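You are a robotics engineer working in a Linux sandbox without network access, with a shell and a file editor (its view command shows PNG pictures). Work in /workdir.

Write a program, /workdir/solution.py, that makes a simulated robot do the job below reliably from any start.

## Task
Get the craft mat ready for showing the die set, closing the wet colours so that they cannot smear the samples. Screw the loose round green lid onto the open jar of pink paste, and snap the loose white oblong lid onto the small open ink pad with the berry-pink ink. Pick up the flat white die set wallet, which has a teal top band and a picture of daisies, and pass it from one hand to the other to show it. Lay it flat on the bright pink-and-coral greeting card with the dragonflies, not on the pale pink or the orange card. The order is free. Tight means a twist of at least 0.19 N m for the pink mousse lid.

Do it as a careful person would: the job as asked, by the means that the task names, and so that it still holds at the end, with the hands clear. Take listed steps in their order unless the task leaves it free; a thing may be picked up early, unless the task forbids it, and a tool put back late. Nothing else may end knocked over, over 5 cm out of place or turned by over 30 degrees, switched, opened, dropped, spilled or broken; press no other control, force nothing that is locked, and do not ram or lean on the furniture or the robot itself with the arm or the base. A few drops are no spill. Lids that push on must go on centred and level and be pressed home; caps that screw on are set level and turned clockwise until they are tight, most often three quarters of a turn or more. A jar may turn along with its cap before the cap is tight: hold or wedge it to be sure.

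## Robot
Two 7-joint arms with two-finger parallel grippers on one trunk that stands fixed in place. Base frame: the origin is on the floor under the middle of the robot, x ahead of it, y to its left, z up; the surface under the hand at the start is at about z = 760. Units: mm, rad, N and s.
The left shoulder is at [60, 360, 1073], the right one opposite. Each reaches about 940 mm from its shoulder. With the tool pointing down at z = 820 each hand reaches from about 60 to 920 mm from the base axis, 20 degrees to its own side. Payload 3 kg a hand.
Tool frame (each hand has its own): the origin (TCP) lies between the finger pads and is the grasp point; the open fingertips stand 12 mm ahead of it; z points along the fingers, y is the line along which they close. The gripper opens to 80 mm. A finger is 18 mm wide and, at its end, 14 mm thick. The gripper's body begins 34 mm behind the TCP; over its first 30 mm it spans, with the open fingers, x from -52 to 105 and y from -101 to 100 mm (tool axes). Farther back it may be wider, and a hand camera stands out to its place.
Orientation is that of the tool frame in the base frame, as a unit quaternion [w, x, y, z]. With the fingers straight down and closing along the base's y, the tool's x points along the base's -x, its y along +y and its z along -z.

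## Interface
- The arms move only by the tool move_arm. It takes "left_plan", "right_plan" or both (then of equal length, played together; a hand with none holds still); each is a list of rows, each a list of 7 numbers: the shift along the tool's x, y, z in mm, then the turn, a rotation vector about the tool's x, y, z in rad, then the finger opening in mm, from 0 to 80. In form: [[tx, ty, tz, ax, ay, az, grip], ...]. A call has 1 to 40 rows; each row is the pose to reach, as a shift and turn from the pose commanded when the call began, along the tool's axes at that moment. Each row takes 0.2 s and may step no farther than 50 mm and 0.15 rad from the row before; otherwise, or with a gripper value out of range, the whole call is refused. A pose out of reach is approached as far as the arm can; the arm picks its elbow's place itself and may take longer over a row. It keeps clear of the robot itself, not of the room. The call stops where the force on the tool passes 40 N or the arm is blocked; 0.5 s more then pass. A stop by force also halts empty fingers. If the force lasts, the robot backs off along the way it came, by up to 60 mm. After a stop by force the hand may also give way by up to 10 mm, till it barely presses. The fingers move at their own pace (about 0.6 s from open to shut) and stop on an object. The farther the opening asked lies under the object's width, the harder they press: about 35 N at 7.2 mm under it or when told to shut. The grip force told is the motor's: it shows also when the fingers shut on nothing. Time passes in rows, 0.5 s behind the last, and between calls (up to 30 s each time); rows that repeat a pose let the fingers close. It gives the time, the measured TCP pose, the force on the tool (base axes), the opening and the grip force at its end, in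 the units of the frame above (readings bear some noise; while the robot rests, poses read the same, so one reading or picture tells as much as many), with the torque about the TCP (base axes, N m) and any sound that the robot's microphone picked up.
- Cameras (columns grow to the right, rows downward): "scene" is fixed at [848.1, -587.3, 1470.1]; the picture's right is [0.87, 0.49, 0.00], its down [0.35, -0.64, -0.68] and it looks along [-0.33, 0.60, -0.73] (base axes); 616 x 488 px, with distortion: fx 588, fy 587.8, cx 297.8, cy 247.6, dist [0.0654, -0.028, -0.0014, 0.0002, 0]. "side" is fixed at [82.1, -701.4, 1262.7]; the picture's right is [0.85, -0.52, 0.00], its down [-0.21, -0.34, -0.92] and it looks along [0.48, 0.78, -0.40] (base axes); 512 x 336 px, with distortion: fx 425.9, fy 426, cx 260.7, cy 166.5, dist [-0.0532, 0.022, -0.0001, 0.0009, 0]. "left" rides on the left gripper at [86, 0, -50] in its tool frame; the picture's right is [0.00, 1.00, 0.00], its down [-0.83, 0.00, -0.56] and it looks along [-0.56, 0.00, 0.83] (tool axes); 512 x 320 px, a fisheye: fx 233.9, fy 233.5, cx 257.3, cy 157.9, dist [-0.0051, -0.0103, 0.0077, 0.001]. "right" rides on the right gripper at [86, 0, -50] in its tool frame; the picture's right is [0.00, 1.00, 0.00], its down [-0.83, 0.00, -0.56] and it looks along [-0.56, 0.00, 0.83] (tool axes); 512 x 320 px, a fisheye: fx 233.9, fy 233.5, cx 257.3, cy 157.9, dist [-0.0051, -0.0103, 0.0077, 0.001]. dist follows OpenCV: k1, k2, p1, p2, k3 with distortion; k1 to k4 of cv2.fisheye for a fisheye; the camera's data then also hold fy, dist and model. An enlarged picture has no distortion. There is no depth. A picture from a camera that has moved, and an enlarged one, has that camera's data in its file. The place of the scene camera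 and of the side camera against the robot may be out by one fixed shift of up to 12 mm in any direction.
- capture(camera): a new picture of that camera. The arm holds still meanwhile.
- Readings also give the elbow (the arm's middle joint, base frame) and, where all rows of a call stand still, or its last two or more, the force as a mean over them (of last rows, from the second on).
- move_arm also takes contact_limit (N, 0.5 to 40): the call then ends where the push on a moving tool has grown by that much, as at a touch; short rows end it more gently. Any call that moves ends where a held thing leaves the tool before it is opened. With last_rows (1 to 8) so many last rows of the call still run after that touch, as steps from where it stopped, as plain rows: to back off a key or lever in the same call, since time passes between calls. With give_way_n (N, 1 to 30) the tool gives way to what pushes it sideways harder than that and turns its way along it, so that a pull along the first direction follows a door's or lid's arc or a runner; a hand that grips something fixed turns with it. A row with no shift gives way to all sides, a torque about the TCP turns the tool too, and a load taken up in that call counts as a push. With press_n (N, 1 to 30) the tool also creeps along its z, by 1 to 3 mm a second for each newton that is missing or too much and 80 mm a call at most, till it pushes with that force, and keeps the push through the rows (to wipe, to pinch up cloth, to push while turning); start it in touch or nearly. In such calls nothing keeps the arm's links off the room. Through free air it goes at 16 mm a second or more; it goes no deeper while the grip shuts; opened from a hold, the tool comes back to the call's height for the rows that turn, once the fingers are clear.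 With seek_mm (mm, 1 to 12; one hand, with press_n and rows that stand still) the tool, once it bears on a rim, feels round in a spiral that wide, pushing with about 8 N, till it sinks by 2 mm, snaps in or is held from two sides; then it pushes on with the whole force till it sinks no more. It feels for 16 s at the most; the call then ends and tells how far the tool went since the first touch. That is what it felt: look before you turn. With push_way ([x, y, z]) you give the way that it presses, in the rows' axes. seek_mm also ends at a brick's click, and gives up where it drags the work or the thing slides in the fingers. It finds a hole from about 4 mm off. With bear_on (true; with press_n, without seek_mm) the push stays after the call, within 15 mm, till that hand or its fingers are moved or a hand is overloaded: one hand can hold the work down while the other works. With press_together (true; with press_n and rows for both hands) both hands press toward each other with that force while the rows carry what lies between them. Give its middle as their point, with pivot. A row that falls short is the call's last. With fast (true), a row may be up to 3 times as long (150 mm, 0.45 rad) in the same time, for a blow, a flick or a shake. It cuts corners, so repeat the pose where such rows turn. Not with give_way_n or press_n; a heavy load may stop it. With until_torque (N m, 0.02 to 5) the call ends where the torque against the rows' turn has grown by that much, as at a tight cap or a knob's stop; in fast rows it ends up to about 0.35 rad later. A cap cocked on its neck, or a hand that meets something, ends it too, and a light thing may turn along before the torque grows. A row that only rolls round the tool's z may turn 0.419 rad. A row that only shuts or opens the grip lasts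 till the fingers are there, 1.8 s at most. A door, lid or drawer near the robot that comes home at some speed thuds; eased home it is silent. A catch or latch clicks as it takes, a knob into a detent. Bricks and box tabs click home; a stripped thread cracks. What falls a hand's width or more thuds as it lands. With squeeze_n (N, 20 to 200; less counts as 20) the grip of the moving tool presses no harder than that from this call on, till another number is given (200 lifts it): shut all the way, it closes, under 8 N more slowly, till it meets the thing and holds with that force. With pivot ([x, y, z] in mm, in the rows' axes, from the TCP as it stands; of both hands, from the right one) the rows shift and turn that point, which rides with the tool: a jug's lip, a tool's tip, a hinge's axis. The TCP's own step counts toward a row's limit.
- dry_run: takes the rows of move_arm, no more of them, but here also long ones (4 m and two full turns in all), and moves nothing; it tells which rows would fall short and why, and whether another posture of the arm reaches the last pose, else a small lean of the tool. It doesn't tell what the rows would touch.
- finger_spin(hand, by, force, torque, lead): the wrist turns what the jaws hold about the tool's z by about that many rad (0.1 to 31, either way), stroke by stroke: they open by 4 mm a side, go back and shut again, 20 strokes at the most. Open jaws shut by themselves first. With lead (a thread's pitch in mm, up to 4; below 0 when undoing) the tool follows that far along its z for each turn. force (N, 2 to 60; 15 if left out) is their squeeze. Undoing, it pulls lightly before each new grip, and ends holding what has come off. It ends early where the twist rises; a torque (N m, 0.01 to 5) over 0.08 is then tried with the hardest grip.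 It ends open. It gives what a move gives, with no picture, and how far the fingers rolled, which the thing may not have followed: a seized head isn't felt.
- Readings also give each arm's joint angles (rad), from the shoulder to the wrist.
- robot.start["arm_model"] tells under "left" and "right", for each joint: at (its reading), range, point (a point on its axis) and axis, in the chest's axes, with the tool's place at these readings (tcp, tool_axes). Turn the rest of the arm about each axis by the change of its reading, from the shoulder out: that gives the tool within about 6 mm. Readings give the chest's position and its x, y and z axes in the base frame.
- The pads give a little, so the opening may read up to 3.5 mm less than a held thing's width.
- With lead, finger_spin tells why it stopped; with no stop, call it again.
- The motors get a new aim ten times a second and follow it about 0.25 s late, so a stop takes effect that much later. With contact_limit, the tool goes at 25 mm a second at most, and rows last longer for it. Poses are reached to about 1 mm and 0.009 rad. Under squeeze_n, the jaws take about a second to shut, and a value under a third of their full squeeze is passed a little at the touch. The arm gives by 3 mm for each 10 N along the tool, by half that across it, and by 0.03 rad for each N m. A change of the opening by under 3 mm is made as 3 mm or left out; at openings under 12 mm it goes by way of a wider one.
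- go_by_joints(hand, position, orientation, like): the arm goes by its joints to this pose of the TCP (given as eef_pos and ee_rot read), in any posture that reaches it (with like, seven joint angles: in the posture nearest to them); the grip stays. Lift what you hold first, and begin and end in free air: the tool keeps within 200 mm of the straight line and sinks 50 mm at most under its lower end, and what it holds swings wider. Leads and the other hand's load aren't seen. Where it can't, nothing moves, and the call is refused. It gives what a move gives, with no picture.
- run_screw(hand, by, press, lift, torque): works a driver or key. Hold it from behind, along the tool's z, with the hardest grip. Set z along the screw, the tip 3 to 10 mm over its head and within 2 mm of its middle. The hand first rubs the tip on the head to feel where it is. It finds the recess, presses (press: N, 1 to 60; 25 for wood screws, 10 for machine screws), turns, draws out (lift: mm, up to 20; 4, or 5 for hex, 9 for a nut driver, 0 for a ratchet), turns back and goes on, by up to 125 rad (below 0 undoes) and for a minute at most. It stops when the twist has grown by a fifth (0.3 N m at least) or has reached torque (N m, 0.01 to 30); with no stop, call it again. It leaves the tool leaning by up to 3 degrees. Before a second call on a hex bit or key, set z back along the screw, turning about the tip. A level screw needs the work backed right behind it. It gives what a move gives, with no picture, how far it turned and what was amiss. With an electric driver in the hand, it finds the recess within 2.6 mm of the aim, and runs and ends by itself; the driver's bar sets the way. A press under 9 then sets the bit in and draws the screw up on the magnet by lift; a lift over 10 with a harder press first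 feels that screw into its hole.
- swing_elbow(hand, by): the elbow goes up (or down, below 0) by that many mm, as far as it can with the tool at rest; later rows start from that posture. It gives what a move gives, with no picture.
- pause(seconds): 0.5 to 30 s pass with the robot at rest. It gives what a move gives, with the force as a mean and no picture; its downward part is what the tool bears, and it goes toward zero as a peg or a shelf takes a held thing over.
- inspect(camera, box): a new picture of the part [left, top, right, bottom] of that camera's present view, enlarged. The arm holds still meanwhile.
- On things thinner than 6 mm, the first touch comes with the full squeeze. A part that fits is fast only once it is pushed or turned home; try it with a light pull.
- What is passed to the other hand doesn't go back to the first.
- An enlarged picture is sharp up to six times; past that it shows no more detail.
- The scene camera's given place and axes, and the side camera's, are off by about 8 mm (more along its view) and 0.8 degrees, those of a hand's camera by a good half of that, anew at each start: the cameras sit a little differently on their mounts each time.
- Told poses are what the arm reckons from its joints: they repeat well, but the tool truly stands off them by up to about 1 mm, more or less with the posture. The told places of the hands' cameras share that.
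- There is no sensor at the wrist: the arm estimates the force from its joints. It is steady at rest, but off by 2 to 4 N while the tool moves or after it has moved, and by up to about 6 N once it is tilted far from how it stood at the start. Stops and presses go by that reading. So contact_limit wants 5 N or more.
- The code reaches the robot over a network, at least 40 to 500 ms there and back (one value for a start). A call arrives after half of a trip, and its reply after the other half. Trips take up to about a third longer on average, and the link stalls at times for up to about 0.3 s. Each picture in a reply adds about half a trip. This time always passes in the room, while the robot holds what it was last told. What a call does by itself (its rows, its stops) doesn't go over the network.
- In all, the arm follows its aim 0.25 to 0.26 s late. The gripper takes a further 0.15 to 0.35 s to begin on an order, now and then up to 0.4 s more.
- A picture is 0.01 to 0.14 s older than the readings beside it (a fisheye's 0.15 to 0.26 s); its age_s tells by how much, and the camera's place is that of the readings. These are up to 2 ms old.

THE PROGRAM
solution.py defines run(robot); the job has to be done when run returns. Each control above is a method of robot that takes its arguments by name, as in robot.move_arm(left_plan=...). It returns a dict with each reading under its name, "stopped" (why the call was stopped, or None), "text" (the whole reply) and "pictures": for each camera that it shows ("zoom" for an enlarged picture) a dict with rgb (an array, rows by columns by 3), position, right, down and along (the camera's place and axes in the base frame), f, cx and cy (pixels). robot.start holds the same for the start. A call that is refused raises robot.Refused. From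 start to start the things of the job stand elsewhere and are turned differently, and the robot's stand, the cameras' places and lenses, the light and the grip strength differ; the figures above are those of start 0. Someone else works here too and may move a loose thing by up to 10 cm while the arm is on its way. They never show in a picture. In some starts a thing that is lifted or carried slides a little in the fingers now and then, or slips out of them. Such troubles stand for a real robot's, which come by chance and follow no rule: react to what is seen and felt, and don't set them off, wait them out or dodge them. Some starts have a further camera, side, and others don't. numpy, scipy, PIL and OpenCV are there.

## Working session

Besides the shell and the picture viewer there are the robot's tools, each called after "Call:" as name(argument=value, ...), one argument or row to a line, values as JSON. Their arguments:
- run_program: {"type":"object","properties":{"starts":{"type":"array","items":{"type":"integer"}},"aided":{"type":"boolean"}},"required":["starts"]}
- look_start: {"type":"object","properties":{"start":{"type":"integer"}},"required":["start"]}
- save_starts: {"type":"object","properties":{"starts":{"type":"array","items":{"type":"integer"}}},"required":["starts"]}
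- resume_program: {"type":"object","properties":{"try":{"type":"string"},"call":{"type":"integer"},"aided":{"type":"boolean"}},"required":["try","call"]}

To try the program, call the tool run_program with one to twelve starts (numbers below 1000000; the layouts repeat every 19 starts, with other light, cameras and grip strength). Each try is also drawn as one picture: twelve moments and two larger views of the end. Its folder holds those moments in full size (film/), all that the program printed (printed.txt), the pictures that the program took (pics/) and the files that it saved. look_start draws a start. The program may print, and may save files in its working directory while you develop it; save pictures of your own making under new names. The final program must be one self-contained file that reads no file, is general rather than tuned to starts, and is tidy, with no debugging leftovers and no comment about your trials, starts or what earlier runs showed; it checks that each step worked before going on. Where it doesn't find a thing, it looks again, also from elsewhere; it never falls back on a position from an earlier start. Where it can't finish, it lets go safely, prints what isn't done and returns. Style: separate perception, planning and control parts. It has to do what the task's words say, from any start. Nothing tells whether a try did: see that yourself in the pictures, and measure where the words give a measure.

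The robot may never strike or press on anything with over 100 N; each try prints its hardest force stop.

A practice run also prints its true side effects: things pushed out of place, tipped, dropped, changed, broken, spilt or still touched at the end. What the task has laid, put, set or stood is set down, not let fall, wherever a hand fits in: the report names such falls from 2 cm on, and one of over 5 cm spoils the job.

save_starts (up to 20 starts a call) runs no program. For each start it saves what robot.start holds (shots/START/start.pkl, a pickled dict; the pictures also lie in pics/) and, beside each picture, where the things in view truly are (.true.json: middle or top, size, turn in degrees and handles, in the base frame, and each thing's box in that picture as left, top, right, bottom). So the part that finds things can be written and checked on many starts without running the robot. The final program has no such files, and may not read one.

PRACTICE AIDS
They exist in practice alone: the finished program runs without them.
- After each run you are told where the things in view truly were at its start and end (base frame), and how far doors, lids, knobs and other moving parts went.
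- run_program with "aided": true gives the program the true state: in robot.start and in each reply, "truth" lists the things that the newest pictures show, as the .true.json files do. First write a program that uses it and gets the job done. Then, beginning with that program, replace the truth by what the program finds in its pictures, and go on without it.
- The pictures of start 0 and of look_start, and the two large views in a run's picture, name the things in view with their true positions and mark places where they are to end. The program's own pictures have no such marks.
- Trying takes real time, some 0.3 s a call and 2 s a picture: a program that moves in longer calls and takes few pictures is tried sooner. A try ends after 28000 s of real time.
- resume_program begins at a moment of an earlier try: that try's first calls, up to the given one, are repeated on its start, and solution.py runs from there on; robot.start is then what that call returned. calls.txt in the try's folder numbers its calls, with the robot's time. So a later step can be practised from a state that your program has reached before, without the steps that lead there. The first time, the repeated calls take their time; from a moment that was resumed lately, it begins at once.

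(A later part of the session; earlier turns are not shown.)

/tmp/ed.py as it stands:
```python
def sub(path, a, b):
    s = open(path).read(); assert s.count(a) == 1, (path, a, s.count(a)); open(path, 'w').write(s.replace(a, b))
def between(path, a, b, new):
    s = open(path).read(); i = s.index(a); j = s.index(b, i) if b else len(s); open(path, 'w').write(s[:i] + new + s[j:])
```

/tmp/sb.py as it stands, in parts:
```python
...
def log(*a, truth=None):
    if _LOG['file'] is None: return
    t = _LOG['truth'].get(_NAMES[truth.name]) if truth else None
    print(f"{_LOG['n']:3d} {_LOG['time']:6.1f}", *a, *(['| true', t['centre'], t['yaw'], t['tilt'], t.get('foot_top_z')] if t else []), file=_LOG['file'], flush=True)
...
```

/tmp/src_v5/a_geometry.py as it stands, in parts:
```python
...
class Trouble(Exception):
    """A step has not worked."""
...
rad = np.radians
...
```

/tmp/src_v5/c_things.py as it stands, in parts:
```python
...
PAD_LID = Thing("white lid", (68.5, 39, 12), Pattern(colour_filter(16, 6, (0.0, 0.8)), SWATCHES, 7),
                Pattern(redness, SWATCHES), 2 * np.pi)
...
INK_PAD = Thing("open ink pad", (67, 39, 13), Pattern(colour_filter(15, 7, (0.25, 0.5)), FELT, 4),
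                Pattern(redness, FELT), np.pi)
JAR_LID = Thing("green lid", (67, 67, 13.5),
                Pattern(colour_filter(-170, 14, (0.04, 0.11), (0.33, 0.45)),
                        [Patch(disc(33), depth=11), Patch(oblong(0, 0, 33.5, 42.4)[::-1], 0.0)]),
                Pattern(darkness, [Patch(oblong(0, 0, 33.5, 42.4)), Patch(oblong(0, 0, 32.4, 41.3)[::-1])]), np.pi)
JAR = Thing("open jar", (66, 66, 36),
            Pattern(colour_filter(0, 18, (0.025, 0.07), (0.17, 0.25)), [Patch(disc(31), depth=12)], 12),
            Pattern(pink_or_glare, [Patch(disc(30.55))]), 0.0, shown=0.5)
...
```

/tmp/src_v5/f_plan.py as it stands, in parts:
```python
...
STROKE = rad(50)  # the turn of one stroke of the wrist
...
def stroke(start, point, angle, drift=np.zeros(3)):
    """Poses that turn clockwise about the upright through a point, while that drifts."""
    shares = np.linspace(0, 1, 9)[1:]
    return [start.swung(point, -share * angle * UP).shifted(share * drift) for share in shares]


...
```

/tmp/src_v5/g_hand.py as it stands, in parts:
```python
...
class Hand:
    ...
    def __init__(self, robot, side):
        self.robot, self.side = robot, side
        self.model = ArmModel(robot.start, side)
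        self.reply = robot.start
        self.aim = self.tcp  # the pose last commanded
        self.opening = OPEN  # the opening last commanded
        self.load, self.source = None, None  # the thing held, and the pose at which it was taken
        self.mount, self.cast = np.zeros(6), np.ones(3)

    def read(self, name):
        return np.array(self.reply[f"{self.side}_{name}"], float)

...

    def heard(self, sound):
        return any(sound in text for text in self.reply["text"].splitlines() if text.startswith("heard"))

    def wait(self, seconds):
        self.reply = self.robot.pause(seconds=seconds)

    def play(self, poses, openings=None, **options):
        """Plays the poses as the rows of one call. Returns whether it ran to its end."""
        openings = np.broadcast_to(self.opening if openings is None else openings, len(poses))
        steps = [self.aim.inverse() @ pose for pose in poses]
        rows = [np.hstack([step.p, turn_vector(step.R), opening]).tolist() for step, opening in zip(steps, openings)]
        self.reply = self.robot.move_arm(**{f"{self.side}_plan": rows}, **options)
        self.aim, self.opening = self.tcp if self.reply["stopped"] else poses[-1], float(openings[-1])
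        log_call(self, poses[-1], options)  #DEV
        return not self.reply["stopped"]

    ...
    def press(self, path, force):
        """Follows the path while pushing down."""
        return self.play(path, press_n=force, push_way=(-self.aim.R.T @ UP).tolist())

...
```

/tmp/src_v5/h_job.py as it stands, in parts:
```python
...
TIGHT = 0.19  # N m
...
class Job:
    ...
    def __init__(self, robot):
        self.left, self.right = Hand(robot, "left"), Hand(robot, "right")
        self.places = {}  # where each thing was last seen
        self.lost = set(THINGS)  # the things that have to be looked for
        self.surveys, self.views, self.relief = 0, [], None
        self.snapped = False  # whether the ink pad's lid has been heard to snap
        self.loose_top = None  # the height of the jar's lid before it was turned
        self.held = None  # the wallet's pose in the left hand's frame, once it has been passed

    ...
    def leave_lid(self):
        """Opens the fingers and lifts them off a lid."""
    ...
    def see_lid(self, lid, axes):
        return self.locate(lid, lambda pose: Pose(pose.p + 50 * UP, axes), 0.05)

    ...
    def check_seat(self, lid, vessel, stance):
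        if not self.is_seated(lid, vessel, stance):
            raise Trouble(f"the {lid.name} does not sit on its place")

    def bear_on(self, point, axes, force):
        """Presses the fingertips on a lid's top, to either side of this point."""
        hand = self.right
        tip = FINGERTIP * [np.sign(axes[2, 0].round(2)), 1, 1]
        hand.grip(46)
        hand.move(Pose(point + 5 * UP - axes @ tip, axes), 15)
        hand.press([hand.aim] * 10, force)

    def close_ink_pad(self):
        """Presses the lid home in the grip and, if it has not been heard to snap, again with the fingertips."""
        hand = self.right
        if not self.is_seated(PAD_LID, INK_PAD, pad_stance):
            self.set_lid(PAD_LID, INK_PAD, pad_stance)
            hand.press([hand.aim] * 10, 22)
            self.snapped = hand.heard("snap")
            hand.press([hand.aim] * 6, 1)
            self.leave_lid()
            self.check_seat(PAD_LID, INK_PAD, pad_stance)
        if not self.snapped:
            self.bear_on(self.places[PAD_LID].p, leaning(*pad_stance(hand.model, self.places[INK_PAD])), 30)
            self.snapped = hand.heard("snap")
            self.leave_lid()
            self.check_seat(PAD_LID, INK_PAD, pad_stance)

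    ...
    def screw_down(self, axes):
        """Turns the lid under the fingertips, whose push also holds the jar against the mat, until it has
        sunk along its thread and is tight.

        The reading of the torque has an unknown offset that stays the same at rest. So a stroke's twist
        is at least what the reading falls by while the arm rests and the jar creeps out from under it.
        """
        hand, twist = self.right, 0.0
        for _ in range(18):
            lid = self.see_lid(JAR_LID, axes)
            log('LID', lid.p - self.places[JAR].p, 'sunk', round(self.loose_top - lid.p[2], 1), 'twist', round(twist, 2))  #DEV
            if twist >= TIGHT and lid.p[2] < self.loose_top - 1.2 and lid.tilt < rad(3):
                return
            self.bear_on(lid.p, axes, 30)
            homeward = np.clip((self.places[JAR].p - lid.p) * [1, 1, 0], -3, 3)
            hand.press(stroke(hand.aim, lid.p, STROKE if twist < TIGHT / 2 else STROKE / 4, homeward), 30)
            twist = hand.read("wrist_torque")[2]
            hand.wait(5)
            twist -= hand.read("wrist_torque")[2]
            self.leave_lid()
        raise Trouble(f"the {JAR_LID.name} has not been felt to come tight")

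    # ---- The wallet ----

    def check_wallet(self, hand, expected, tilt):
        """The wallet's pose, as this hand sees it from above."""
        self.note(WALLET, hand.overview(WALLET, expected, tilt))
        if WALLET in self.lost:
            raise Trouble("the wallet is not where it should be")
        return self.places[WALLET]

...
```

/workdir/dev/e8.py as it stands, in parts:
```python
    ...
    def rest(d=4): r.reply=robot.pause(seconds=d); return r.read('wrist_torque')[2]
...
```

View /workdir/runs/029_start433/film.png

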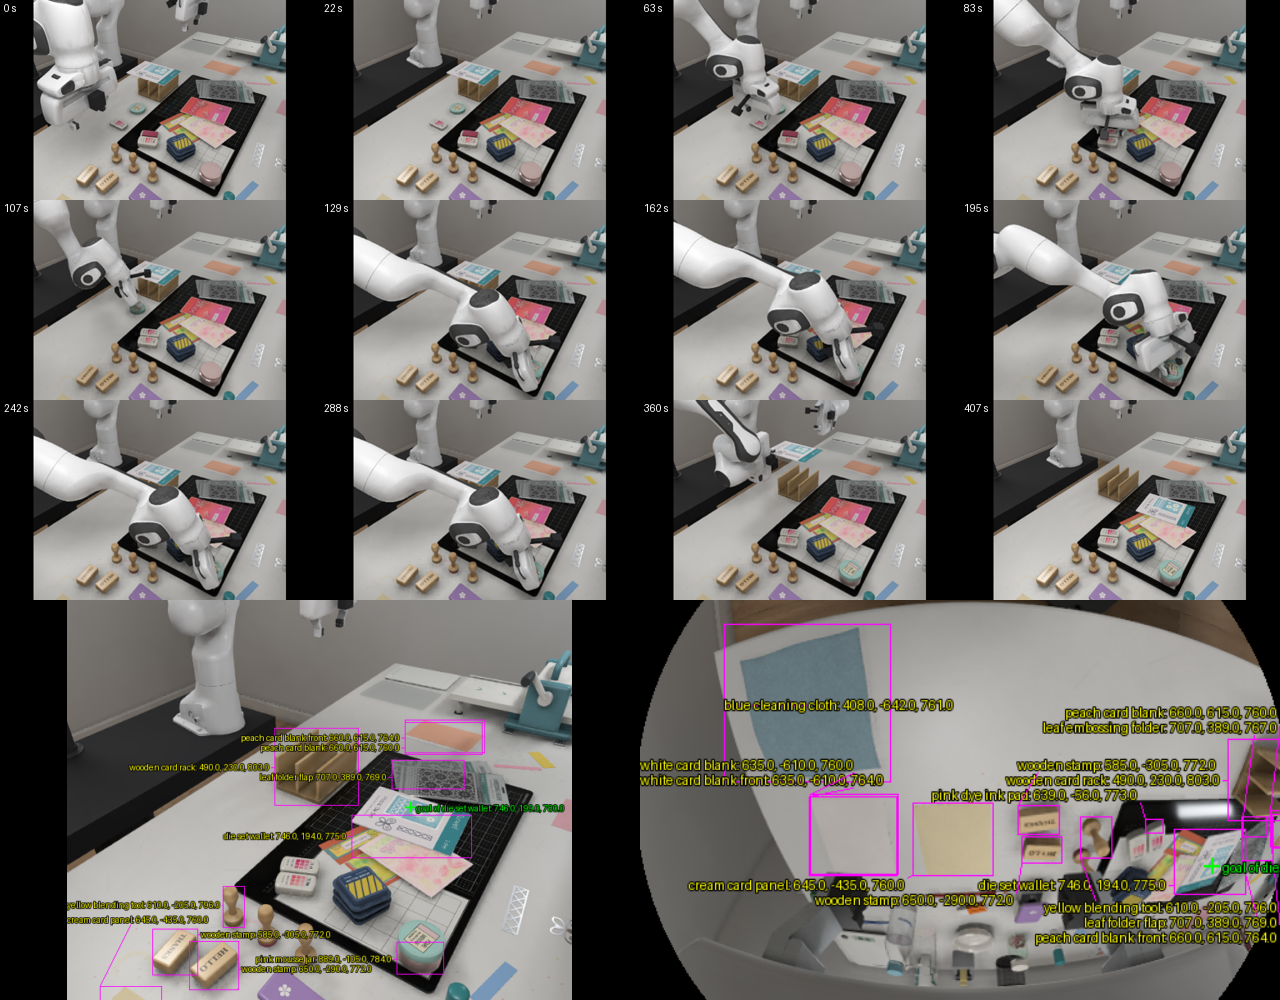

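```bash
cd /workdir; for r in 424 425 437 420; do echo == $r; awk '$1>=44 && $1<=64' runs/029_start$r/log.txt | grep -v -E "find|measure" | cut -c1-250; done
```

```text
== 424
 44   84.4     . r <[589.8 -56.  786.7] yaw -65.9 tilt 179.9> miss 10.9 0.005 w 67.0 40.7 F [0.8 0.2 1. ] q [ 0.2  0.7  0.3  2.  -0.3  0.6 -1.3] contact_limit=6 STOP stopped in row 10 (right hand): the force on the tool changed by as much as was aske
 45   85.8     . r <[589.2 -56.4 785.9] yaw -66.2 tilt 179.6> miss 10.1 0.003 w 67.0 41.0 F [-0.2 -0.8 -1.1] q [ 0.2  0.7  0.3  2.  -0.3  0.6 -1.3] contact_limit=6 STOP heard: snap / stopped in row 4 (right hand): the force on the tool changed by as 
 47   85.8 TOUCH white lid True [0.13 0.19 0.11] [0.24 0.87 6.74]
 48   89.1     . r <[591.2 -55.4 785.1] yaw -66.2 tilt 179.5> miss 2.4 0.003 w 67.0 41.2 F [-3.1 -2.1 21.6] q [ 0.2  0.7  0.3  2.  -0.3  0.6 -1.3] press_n=22  
 49   91.0     . r <[588.4 -57.2 785.9] yaw -66.2 tilt 179.6> miss 1.1 0.0 w 67.0 41.2 F [-1.2 -1.3 -0.2] q [ 0.2  0.7  0.3  2.  -0.3  0.6 -1.3] press_n=1  
 50   92.5     . r <[589.5 -56.3 785.5] yaw -66.2 tilt 179.6> miss 0.5 0.0 w 79.9 0.1 F [-0.1 -1.8 -0.9] q [ 0.2  0.7  0.3  2.  -0.3  0.6 -1.3]   
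 51   93.8     . r <[588.7 -56.9 815.3] yaw -66.2 tilt 179.6> miss 0.9 0.0 w 79.9 0.1 F [ 0.8 -0.4 -0.7] q [ 0.2  0.6  0.3  2.  -0.3  0.6 -1.3]   
 52   94.8     . r <[588.4 -57.4 833.5] yaw -66.2 tilt 179.6> miss 0.8 0.007 w 79.9 0.0 F [ 0.  -0.2 -0.3] q [ 0.2  0.6  0.3  2.  -0.3  0.6 -1.3]   
 54   94.8 SEAT white lid [0.27 0.88 6.31] 0.24067598359018144
 55   97.2     . r <[588.1 -57.2 833.3] yaw -66.2 tilt 179.6> miss 0.7 0.007 w 46.1 0.0 F [-0.1 -0.3 -0.4] q [ 0.2  0.6  0.3  2.  -0.3  0.6 -1.3]   
 56   98.4     . r <[587.7 -56.1 800.1] yaw -66.2 tilt 179.6> miss 0.5 0.007 w 46.1 0.1 F [ 0.3 -0.8  0.9] q [ 0.2  0.6  0.3  2.  -0.3  0.6 -1.3]   
 57  101.1     . r <[590.5 -54.7 795.6] yaw -66.2 tilt 179.8> miss 5.3 0.005 w 46.1 0.0 F [-2.6 -3.2 29.8] q [ 0.2  0.6  0.3  2.  -0.3  0.6 -1.3] press_n=30  
 58  102.4     . r <[587.7 -56.2 810. ] yaw -66.2 tilt 179.6> miss 20.2 0.007 w 46.1 0.3 F [ 0.3 -0.1  0.2] q [ 0.2  0.6  0.3  2.  -0.3  0.6 -1.3]   
 59  103.4     . r <[587.7 -56.2 830. ] yaw -65.8 tilt 179.7> miss 0.6 0.007 w 46.1 0.2 F [ 0.4 -0.8 -0.9] q [ 0.2  0.6  0.3  2.  -0.3  0.6 -1.3]   
 60  104.9     . r <[587.8 -56.2 830. ] yaw -65.8 tilt 179.7> miss 0.5 0.007 w 79.9 0.1 F [ 0.4 -0.8 -0.9] q [ 0.2  0.6  0.3  2.  -0.3  0.6 -1.3]   
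 61  105.8     . r <[587.6 -56.  833.9] yaw -65.8 tilt 179.6> miss 0.7 0.008 w 79.9 0.0 F [-0.6  0.5 -0.3] q [ 0.2  0.6  0.3  2.  -0.3  0.6 -1.3]   
 63  105.8 SEAT white lid [0.59 1.37 6.42] 0.11690794702832928
 64  108.2     . r <[ 587.5  -56.1 1009.9] yaw -65.8 tilt 179.7> miss 0.7 0.007 w 79.9 0.1 F [-0.6  0.2 -0.4] q [ 0.1  0.3  0.4  1.9 -0.1  1.  -1.4]   
== 425
 44   88.4     . r <[ 588.3 -106.   785.5] yaw -65.9 tilt 179.9> miss 10.1 0.002 w 67.4 23.0 F [ 0.2 -2.1  0.3] q [ 0.2  0.6  0.2  2.1 -0.3  0.5 -1.3] contact_limit=6 STOP heard: snap / stopped in row 4 (right hand): the force on the tool changed by 
 46   88.4 TOUCH white lid True [-0.12  0.32  0.08] [0.05 0.2  6.32]
 47   92.1     . r <[ 590.5 -104.7  784.7] yaw -65.9 tilt 179.7> miss 2.7 0.003 w 67.4 22.9 F [-2.2 -3.2 21.7] q [ 0.2  0.6  0.2  2.  -0.3  0.5 -1.3] press_n=22  
 48   94.0     . r <[ 588.6 -105.5  785.1] yaw -65.9 tilt 179.9> miss 0.7 0.003 w 67.4 22.9 F [1.1 0.4 1.6] q [ 0.2  0.6  0.2  2.1 -0.3  0.5 -1.3] press_n=1  
 49   95.5     . r <[ 588.5 -105.8  784.3] yaw -65.9 tilt 179.9> miss 1.2 0.003 w 80.0 0.0 F [ 1.1 -0.8  0.7] q [ 0.2  0.6  0.2  2.1 -0.3  0.5 -1.3]   
 50   96.9     . r <[ 588.  -106.2  814.3] yaw -65.9 tilt 179.9> miss 1.3 0.003 w 80.0 0.0 F [ 0.2 -2.1 -1.3] q [ 0.2  0.5  0.3  2.1 -0.3  0.6 -1.4]   
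 51   97.8     . r <[ 587.9 -106.8  832.6] yaw -66.0 tilt 179.9> miss 2.0 0.002 w 80.0 0.1 F [ 1.7  0.1 -1.2] q [ 0.2  0.5  0.3  2.1 -0.2  0.6 -1.4]   
 52   98.8     . r <[ 588.4 -105.4  835.5] yaw -65.9 tilt 179.5> miss 1.4 0.009 w 80.0 0.1 F [ 1.1 -1.9 -1.1] q [ 0.1  0.5  0.3  2.1 -0.2  0.6 -1.4]   
 53   99.7     . r <[ 587.9 -106.5  834.2] yaw -65.9 tilt 179.6> miss 0.4 0.007 w 80.0 0.0 F [ 3.4 -0.3  0.4] q [ 0.2  0.5  0.3  2.1 -0.2  0.6 -1.4]   
 55   99.7 SEAT white lid [-0.03  0.63  5.92] 0.07969364544981526
 56  102.2     . r <[ 588.  -106.4  834.3] yaw -65.9 tilt 179.6> miss 0.3 0.007 w 46.1 0.0 F [ 3.5 -0.4  0.3] q [ 0.2  0.5  0.3  2.1 -0.2  0.6 -1.4]   
 57  103.6     . r <[ 588.4 -106.   800.3] yaw -65.9 tilt 179.6> miss 0.6 0.007 w 46.1 0.1 F [ 0.5 -1.4  2.7] q [ 0.2  0.6  0.3  2.1 -0.3  0.6 -1.4]   
 58  106.3     . r <[ 590.5 -105.2  795.5] yaw -65.9 tilt 179.7> miss 5.5 0.005 w 45.9 0.1 F [-3.  -2.9 28.4] q [ 0.2  0.6  0.3  2.1 -0.3  0.5 -1.3] press_n=30  
 59  107.7     . r <[ 587.6 -105.9  810.7] yaw -65.9 tilt 179.6> miss 19.7 0.007 w 46.1 0.0 F [ 0.2 -2.4 -0.2] q [ 0.2  0.5  0.3  2.1 -0.3  0.6 -1.4]   
 60  108.8     . r <[ 588.1 -106.4  830.7] yaw -66.4 tilt 179.8> miss 0.9 0.008 w 46.1 0.0 F [-1.2 -2.3 -2.2] q [ 0.1  0.5  0.3  2.1 -0.3  0.6 -1.4]   
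 61  110.4     . r <[ 588.1 -106.2  830.6] yaw -66.4 tilt 179.8> miss 0.7 0.008 w 80.0 0.1 F [-1.3 -2.4 -2. ] q [ 0.2  0.5  0.3  2.1 -0.3  0.6 -1.4]   
 62  111.3     . r <[ 587.9 -106.1  835. ] yaw -66.4 tilt 179.8> miss 0.8 0.008 w 80.0 0.0 F [ 1.5 -2.1 -1. ] q [ 0.1  0.5  0.3  2.1 -0.3  0.6 -1.4]   
 64  111.3 SEAT white lid [0.49 0.79 5.76] 0.060254036417248386
== 437
 44   88.0     . r <[ 539.5 -156.4  785.7] yaw -65.6 tilt 179.6> miss 9.8 0.007 w 67.0 40.2 F [-0.2  0.5 -0.9] q [ 0.1  0.5  0.2  2.3 -0.3  0.4 -1.4] contact_limit=6 STOP heard: snap / stopped in row 4 (right hand): the force on the tool changed by a
 46   88.0 TOUCH white lid True [ 0.37 -0.16 -0.21] [ 0.81 -0.01  5.81]
 47   91.5     . r <[ 541.5 -155.3  784.9] yaw -65.6 tilt 179.9> miss 2.4 0.008 w 67.0 40.1 F [-2.7 -1.2 22.8] q [ 0.1  0.5  0.2  2.3 -0.3  0.4 -1.4] press_n=22  
 48   93.4     . r <[ 539.9 -155.9  785.3] yaw -65.6 tilt 179.7> miss 0.8 0.003 w 67.0 39.7 F [0.2 0.8 1.3] q [ 0.1  0.5  0.2  2.3 -0.3  0.4 -1.4] press_n=1  
 49   94.8     . r <[ 539.2 -156.7  784.2] yaw -65.6 tilt 179.7> miss 1.6 0.003 w 80.0 0.0 F [-0.6  0.4 -1.5] q [ 0.1  0.5  0.2  2.3 -0.3  0.4 -1.4]   
 50   96.2     . r <[ 538.7 -156.4  814.2] yaw -65.6 tilt 179.7> miss 1.7 0.003 w 80.0 0.1 F [-0.2  0.3 -0.9] q [ 0.1  0.4  0.3  2.3 -0.2  0.5 -1.4]   
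 51   97.2     . r <[ 539.5 -155.8  815. ] yaw -65.6 tilt 179.7> miss 0.9 0.003 w 80.0 0.0 F [-0.1  1.1 -0.8] q [ 0.1  0.4  0.3  2.3 -0.2  0.5 -1.4]   
 52   98.2     . r <[ 539.6 -156.3  833.9] yaw -66.2 tilt 179.8> miss 1.2 0.005 w 80.0 0.0 F [-0.9 -0.3 -1.2] q [ 0.1  0.4  0.3  2.3 -0.2  0.5 -1.4]   
 54   98.2 SEAT white lid [ 0.52 -0.26  5.27] 0.04970736985570301
 55  100.6     . r <[ 539.5 -155.9  833.9] yaw -66.1 tilt 179.8> miss 1.2 0.004 w 46.0 0.1 F [-1.4 -0.1 -0.9] q [ 0.1  0.4  0.3  2.3 -0.2  0.5 -1.4]   
 56  101.9     . r <[ 540.  -156.2  800.1] yaw -66.1 tilt 179.8> miss 0.7 0.004 w 46.0 0.1 F [0.2 0.3 0.1] q [ 0.1  0.4  0.3  2.3 -0.3  0.4 -1.4]   
 57  104.6     . r <[ 542.1 -154.9  795.8] yaw -66.1 tilt 179.7> miss 5.3 0.005 w 46.0 0.2 F [-3.4 -2.8 30. ] q [ 0.1  0.5  0.3  2.3 -0.3  0.4 -1.4] press_n=30  
 58  106.0     . r <[ 539.5 -156.5  811.6] yaw -66.1 tilt 179.8> miss 18.5 0.004 w 46.0 0.0 F [-0.4  0.6 -0.9] q [ 0.1  0.4  0.3  2.3 -0.3  0.4 -1.4]   
 59  107.1     . r <[ 539.1 -156.   831.2] yaw -66.1 tilt 179.8> miss 1.3 0.004 w 46.0 0.0 F [-0.7  0.8 -0.8] q [ 0.1  0.4  0.3  2.3 -0.2  0.5 -1.4]   
 60  108.8     . r <[ 539.3 -156.3  830.1] yaw -66.1 tilt 179.7> miss 0.3 0.006 w 80.0 0.0 F [-0.5  0.4 -0.1] q [ 0.1  0.4  0.3  2.3 -0.2  0.5 -1.4]   
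 61  109.8     . r <[ 539.  -156.3  834.2] yaw -66.1 tilt 179.7> miss 0.5 0.006 w 80.0 0.1 F [-1.4  0.1  0.3] q [ 0.1  0.4  0.3  2.3 -0.2  0.5 -1.4]   
 63  109.8 SEAT white lid [0.9  0.39 5.34] 0.09543644379020702
 64  112.5     . r <[ 539.4 -156.4 1011. ] yaw -66.1 tilt 179.7> miss 1.0 0.005 w 80.0 0.0 F [-0.1  0.9  0.1] q [ 0.  -0.   0.4  2.2  0.   0.9 -1.6]   
== 420
 45   92.0 TOUCH white lid True [0.33 0.11 0.56] [0.22 0.87 6.49]
 46   95.9     . r <[ 540.1 -155.   788. ] yaw -65.5 tilt 179.9> miss 1.7 0.003 w 67.0 24.2 F [-2.  -0.4 21.8] q [ 0.1  0.5  0.2  2.3 -0.3  0.4 -1.4] press_n=22  heard: snap
 47   97.9     . r <[ 538.2 -155.4  789. ] yaw -65.6 tilt 179.5> miss 0.8 0.009 w 67.0 24.6 F [0.2 0.9 0. ] q [ 0.1  0.5  0.2  2.3 -0.3  0.4 -1.4] press_n=1  
 48   99.6     . r <[ 538.2 -155.3  789.1] yaw -65.6 tilt 179.5> miss 0.8 0.009 w 80.0 0.2 F [0.2 0.9 0.3] q [ 0.1  0.5  0.2  2.3 -0.3  0.4 -1.4]   
 49  101.1     . r <[ 538.6 -155.6  818.7] yaw -65.6 tilt 179.5> miss 0.7 0.009 w 80.0 0.0 F [-0.3  0.1 -0.4] q [ 0.1  0.4  0.3  2.3 -0.2  0.5 -1.4]   
 50  102.1     . r <[ 538.1 -156.3  834.2] yaw -66.1 tilt 179.5> miss 0.6 0.009 w 80.0 0.1 F [-0.6  1.  -1.1] q [ 0.1  0.4  0.3  2.3 -0.2  0.5 -1.4]   
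 52  102.1 SEAT white lid [-0.2   0.63  5.62] 0.08083112242800233
 53  105.3     . r <[ 538.  -155.5 1010. ] yaw -66.1 tilt 179.5> miss 1.1 0.009 w 80.0 0.1 F [ 0.8  1.2 -1. ] q [ 0.1 -0.   0.4  2.2 -0.   0.9 -1.6]   
 54  108.4     . r <[ 399.1  -50.2 1010.2] yaw 45.1 tilt 155.1> miss 0.2 0.003 w 80.0 0.0 F [ 0.2 -0.6  1.5] q [ 0.9 -0.3 -0.2  2.7 -0.1  0.3 -3.1] joints  
 55  118.5     . r <[399.4 -50.4 826.4] yaw 45.0 tilt 155.3> miss 0.3 0.006 w 80.0 0.1 F [-0.2 -0.2  2.1] q [ 2.4 -0.9 -1.9  2.6 -2.   0.6 -1.9] contact_limit=12  
 58  121.4     . r <[399.  -49.9 805.5] yaw 45.2 tilt 155.0> miss 0.4 0.003 w 80.0 0.0 F [-1.3  1.5  3. ] q [ 2.4 -1.  -2.   2.5 -2.   0.7 -1.9] contact_limit=12  
 59  124.4     . r <[399.  -50.2 775.8] yaw 45.2 tilt 155.0> miss 0.3 0.003 w 80.0 0.1 F [0.7 0.7 3.1] q [ 2.5 -1.  -2.   2.5 -2.1  0.7 -1.8] contact_limit=6  
 60  126.5     . r <[398.9 -50.3 775.7] yaw 45.2 tilt 155.0> miss 0.2 0.003 w 68.2 24.7 F [0.6 0.6 3.1] q [ 2.5 -1.  -2.   2.5 -2.1  0.7 -1.8]   
 61  128.0     . r <[399.  -50.9 815.6] yaw 45.2 tilt 155.0> miss 0.6 0.003 w 68.2 25.2 F [ 1.4  0.3 -0.6] q [ 2.4 -0.9 -1.9  2.5 -2.   0.6 -1.9]   
 62  129.2     . r <[399.3 -49.9 890.2] yaw 45.2 tilt 155.1> miss 0.5 0.002 w 68.2 25.5 F [ 0.4  0.5 -0.6] q [ 2.2 -0.8 -1.7  2.6 -1.7  0.6 -2. ]   
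 63  132.7     . r <[ 733.6 -228.3  890. ] yaw 27.3 tilt 155.1> miss 0.3 0.002 w 68.0 23.8 F [-1.5  0.4  2.2] q [ 2.3 -1.1 -2.   1.9 -1.4  0.7 -2.7]   
 64  134.5     . r <[ 733.8 -229.   866.6] yaw 27.3 tilt 155.1> miss 0.7 0.002 w 68.0 24.6 F [1.5 2.2 2. ] q [ 2.3 -1.1 -2.   1.9 -1.4  0.7 -2.7] contact_limit=12  
```

```bash
cd /workdir; cat runs/*/log.txt 2>/dev/null | grep -o "heard: [^/]*" | sed 's/ *$//' | sort | uniq -c; for d in runs/02[2-9]_*; do [ -f $d/log.txt ] && echo -n "$(basename $d):$(grep -c 'heard: .*snap' $d/log.txt)/$(grep -c 'SEAT white' $d/log.txt) "; done; echo
cat > /tmp/e1.py <<'EOF'
exec(open('/tmp/ed.py').read())
sub('src/g_hand.py','''        self.mount, self.cast = np.zeros(6), np.ones(3)
''','''        self.mount, self.cast = np.zeros(6), np.ones(3)
        self.sounds = ""  # all that has been heard while this hand moved
''')
between('src/g_hand.py','    def heard(self','    def wait(self','')
sub('src/g_hand.py','''float(openings[-1])
''','''float(openings[-1])
        self.sounds += " ".join(text for text in self.reply["text"].splitlines() if text.startswith("heard"))
''')
sub('src/h_job.py','''        self.snapped = False  # whether the ink pad's lid has been heard to snap
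''','')
sub('src/h_job.py','''            hand.press([hand.aim] * 10, 22)
            self.snapped = hand.heard("snap")
''','''            hand.press([hand.aim] * 10, 22)
''')
sub('src/h_job.py','''        if not self.snapped:
''','''        if "snap" not in hand.sounds:
''')
sub('src/h_job.py','''            self.snapped = hand.heard("snap")
            self.leave_lid()
            self.check_seat(PAD_LID, INK_PAD, pad_stance)
''','''            self.leave_lid()
            self.check_seat(PAD_LID, INK_PAD, pad_stance)
        if "snap" not in hand.sounds:
            raise Trouble(f"the {PAD_LID.name} has not been heard to snap")
''')
between('src/h_job.py','''        The reading of the torque has an unknown''','''    # ---- The wallet''','''        The reading of the torque has an unknown offset that stays the same at rest. So a stroke's twist
        is at least what the reading falls by while the arm rests and the jar creeps out from under it.
        As that is rough, the mean of the last two strokes has to tell that the lid is tight.
        """
        hand, twists = self.right, [0.0, 0.0]
        for _ in range(18):
            lid = self.see_lid(JAR_LID, axes)
            log('LID', lid.p - self.places[JAR].p, 'sunk', round(self.loose_top - lid.p[2], 1), 'twist', round(twists[-1], 2))  #DEV
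            if np.mean(twists[-2:]) >= TIGHT and lid.p[2] < self.loose_top - 1.2 and lid.tilt < rad(3):
                return
            self.bear_on(lid.p, axes, 30)
            homeward = np.clip((self.places[JAR].p - lid.p) * [1, 1, 0], -3, 3)
            hand.press(stroke(hand.aim, lid.p, STROKE if twists[-1] < TIGHT / 2 else STROKE / 4, homeward), 30)
            strained = hand.read("wrist_torque")[2]
            hand.wait(5)
            twists.append(strained - hand.read("wrist_torque")[2])
            self.leave_lid()
        raise Trouble(f"the {JAR_LID.name} has not been felt to come tight")

''')
EOF
python3 /tmp/e1.py; sed -n '/def close_ink_pad/,/The wallet/p' src/h_job.py; sed -n 5,48p src/g_hand.py
```

```text
      5 heard: pop
      1 heard: pop, pop
     62 heard: snap
      1 heard: snap, snap
      3 heard: thud
023_start121:1/1 023_start122:1/1 023_start123:1/1 023_start124:1/1 023_start125:1/1 023_start126:1/1 023_start127:1/1 023_start129:1/1 024_start201:1/1 024_start202:1/1 024_start203:1/1 024_start204:0/0 024_start205:0/0 024_start206:0/0 024_start207:0/0 024_start208:0/0 024_start209:0/0 024_start210:0/0 024_start211:0/0 024_start212:0/0 025_start223:0/0 025_start225:0/0 025_start226:0/0 025_start227:0/0 025_start228:0/0 025_start229:1/2 025_start230:0/0 025_start231:0/0 025_start232:1/1 026_start225:0/0 026_start227:2/0 026_start230:1/1 026_start231:1/1 026_start304:1/1 026_start306:1/2 026_start317:1/1 027_start225:1/0 027_start240:0/0 027_start241:0/0 027_start242:1/1 027_start319:1/1 028_start401:1/1 028_start402:1/2 028_start403:1/1 028_start404:1/1 028_start405:1/2 028_start406:1/1 028_start407:1/1 028_start408:1/1 028_start409:1/1 028_start410:1/2 029_start420:1/1 029_start421:1/1 029_start422:1/1 029_start424:1/2 029_start425:1/2 029_start426:1/1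 029_start427:1/1 029_start431:1/1 029_start433:1/1 029_start437:1/2 
    def close_ink_pad(self):
        """Presses the lid home in the grip and, if it has not been heard to snap, again with the fingertips."""
        hand = self.right
        if not self.is_seated(PAD_LID, INK_PAD, pad_stance):
            self.set_lid(PAD_LID, INK_PAD, pad_stance)
            hand.press([hand.aim] * 10, 22)
            hand.press([hand.aim] * 6, 1)
            self.leave_lid()
            self.check_seat(PAD_LID, INK_PAD, pad_stance)
        if "snap" not in hand.sounds:
            self.bear_on(self.places[PAD_LID].p, leaning(*pad_stance(hand.model, self.places[INK_PAD])), 30)
            self.leave_lid()
            self.check_seat(PAD_LID, INK_PAD, pad_stance)
        if "snap" not in hand.sounds:
            raise Trouble(f"the {PAD_LID.name} has not been heard to snap")

    def close_jar(self):
        if self.loose_top is None:
            if not self.is_seated(JAR_LID, JAR, jar_stance):
                self.set_lid(JAR_LID, JAR, jar_stance)
                self.leave_lid()
                self.check_seat(JAR_LID, JAR, jar_stance)
            self.loose_top = self.places[JAR_LID].p[2]
        self.screw_down(leaning(*jar_stance(self.right.model, self.places[JAR])))

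    def screw_down(self, axes):
        """Turns the lid under the fingertips, whose push also holds the jar against the mat, until it has
        sunk along its thread and is tight.

        The reading of the torque has an unknown offset that stays the same at rest. So a stroke's twist
        is at least what the reading falls by while the arm rests and the jar creeps out from under it.
        As that is rough, the mean of the last two strokes has to tell that the lid is tight.
        """
        hand, twists = self.right, [0.0, 0.0]
        for _ in range(18):
            lid = self.see_lid(JAR_LID, axes)
            log('LID', lid.p - self.places[JAR].p, 'sunk', round(self.loose_top - lid.p[2], 1), 'twist', round(twists[-1], 2))  #DEV
            if np.mean(twists[-2:]) >= TIGHT and lid.p[2] < self.loose_top - 1.2 and lid.tilt < rad(3):
                return
            self.bear_on(lid.p, axes, 30)
            homeward = np.clip((self.places[JAR].p - lid.p) * [1, 1, 0], -3, 3)
            hand.press(stroke(hand.aim, lid.p, STROKE if twists[-1] < TIGHT / 2 else STROKE / 4, homeward), 30)
            strained = hand.read("wrist_torque")[2]
            hand.wait(5)
            twists.append(strained - hand.read("wrist_torque")[2])
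            self.leave_lid()
        raise Trouble(f"the {JAR_LID.name} has not been felt to come tight")

    # ---- The wallet ----
# ======================================================================================

class Hand:
    """Moves one arm by poses in the base frame, and takes its camera's pictures."""

    def __init__(self, robot, side):
        self.robot, self.side = robot, side
        self.model = ArmModel(robot.start, side)
        self.reply = robot.start
        self.aim = self.tcp  # the pose last commanded
        self.opening = OPEN  # the opening last commanded
        self.load, self.source = None, None  # the thing held, and the pose at which it was taken
        self.mount, self.cast = np.zeros(6), np.ones(3)
        self.sounds = ""  # all that has been heard while this hand moved

    def read(self, name):
        return np.array(self.reply[f"{self.side}_{name}"], float)

    @property
    def tcp(self):
        return Pose(self.read("eef_pos"), Rotation.from_quat(np.roll(self.read("ee_rot"), -1)).as_matrix())

    @property
    def width(self):
        return float(self.read("grip_width"))

    def wait(self, seconds):
        self.reply = self.robot.pause(seconds=seconds)

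    def play(self, poses, openings=None, **options):
        """Plays the poses as the rows of one call. Returns whether it ran to its end."""
        openings = np.broadcast_to(self.opening if openings is None else openings, len(poses))
        steps = [self.aim.inverse() @ pose for pose in poses]
        rows = [np.hstack([step.p, turn_vector(step.R), opening]).tolist() for step, opening in zip(steps, openings)]
        self.reply = self.robot.move_arm(**{f"{self.side}_plan": rows}, **options)
        self.aim, self.opening = self.tcp if self.reply["stopped"] else poses[-1], float(openings[-1])
        self.sounds += " ".join(text for text in self.reply["text"].splitlines() if text.startswith("heard"))
        log_call(self, poses[-1], options)  #DEV
        return not self.reply["stopped"]

    def follow(self, path, **options):
        return all(self.play(path[first:first + 20], **options) for first in range(0, len(path), 20))

    def glide(self, path):
```

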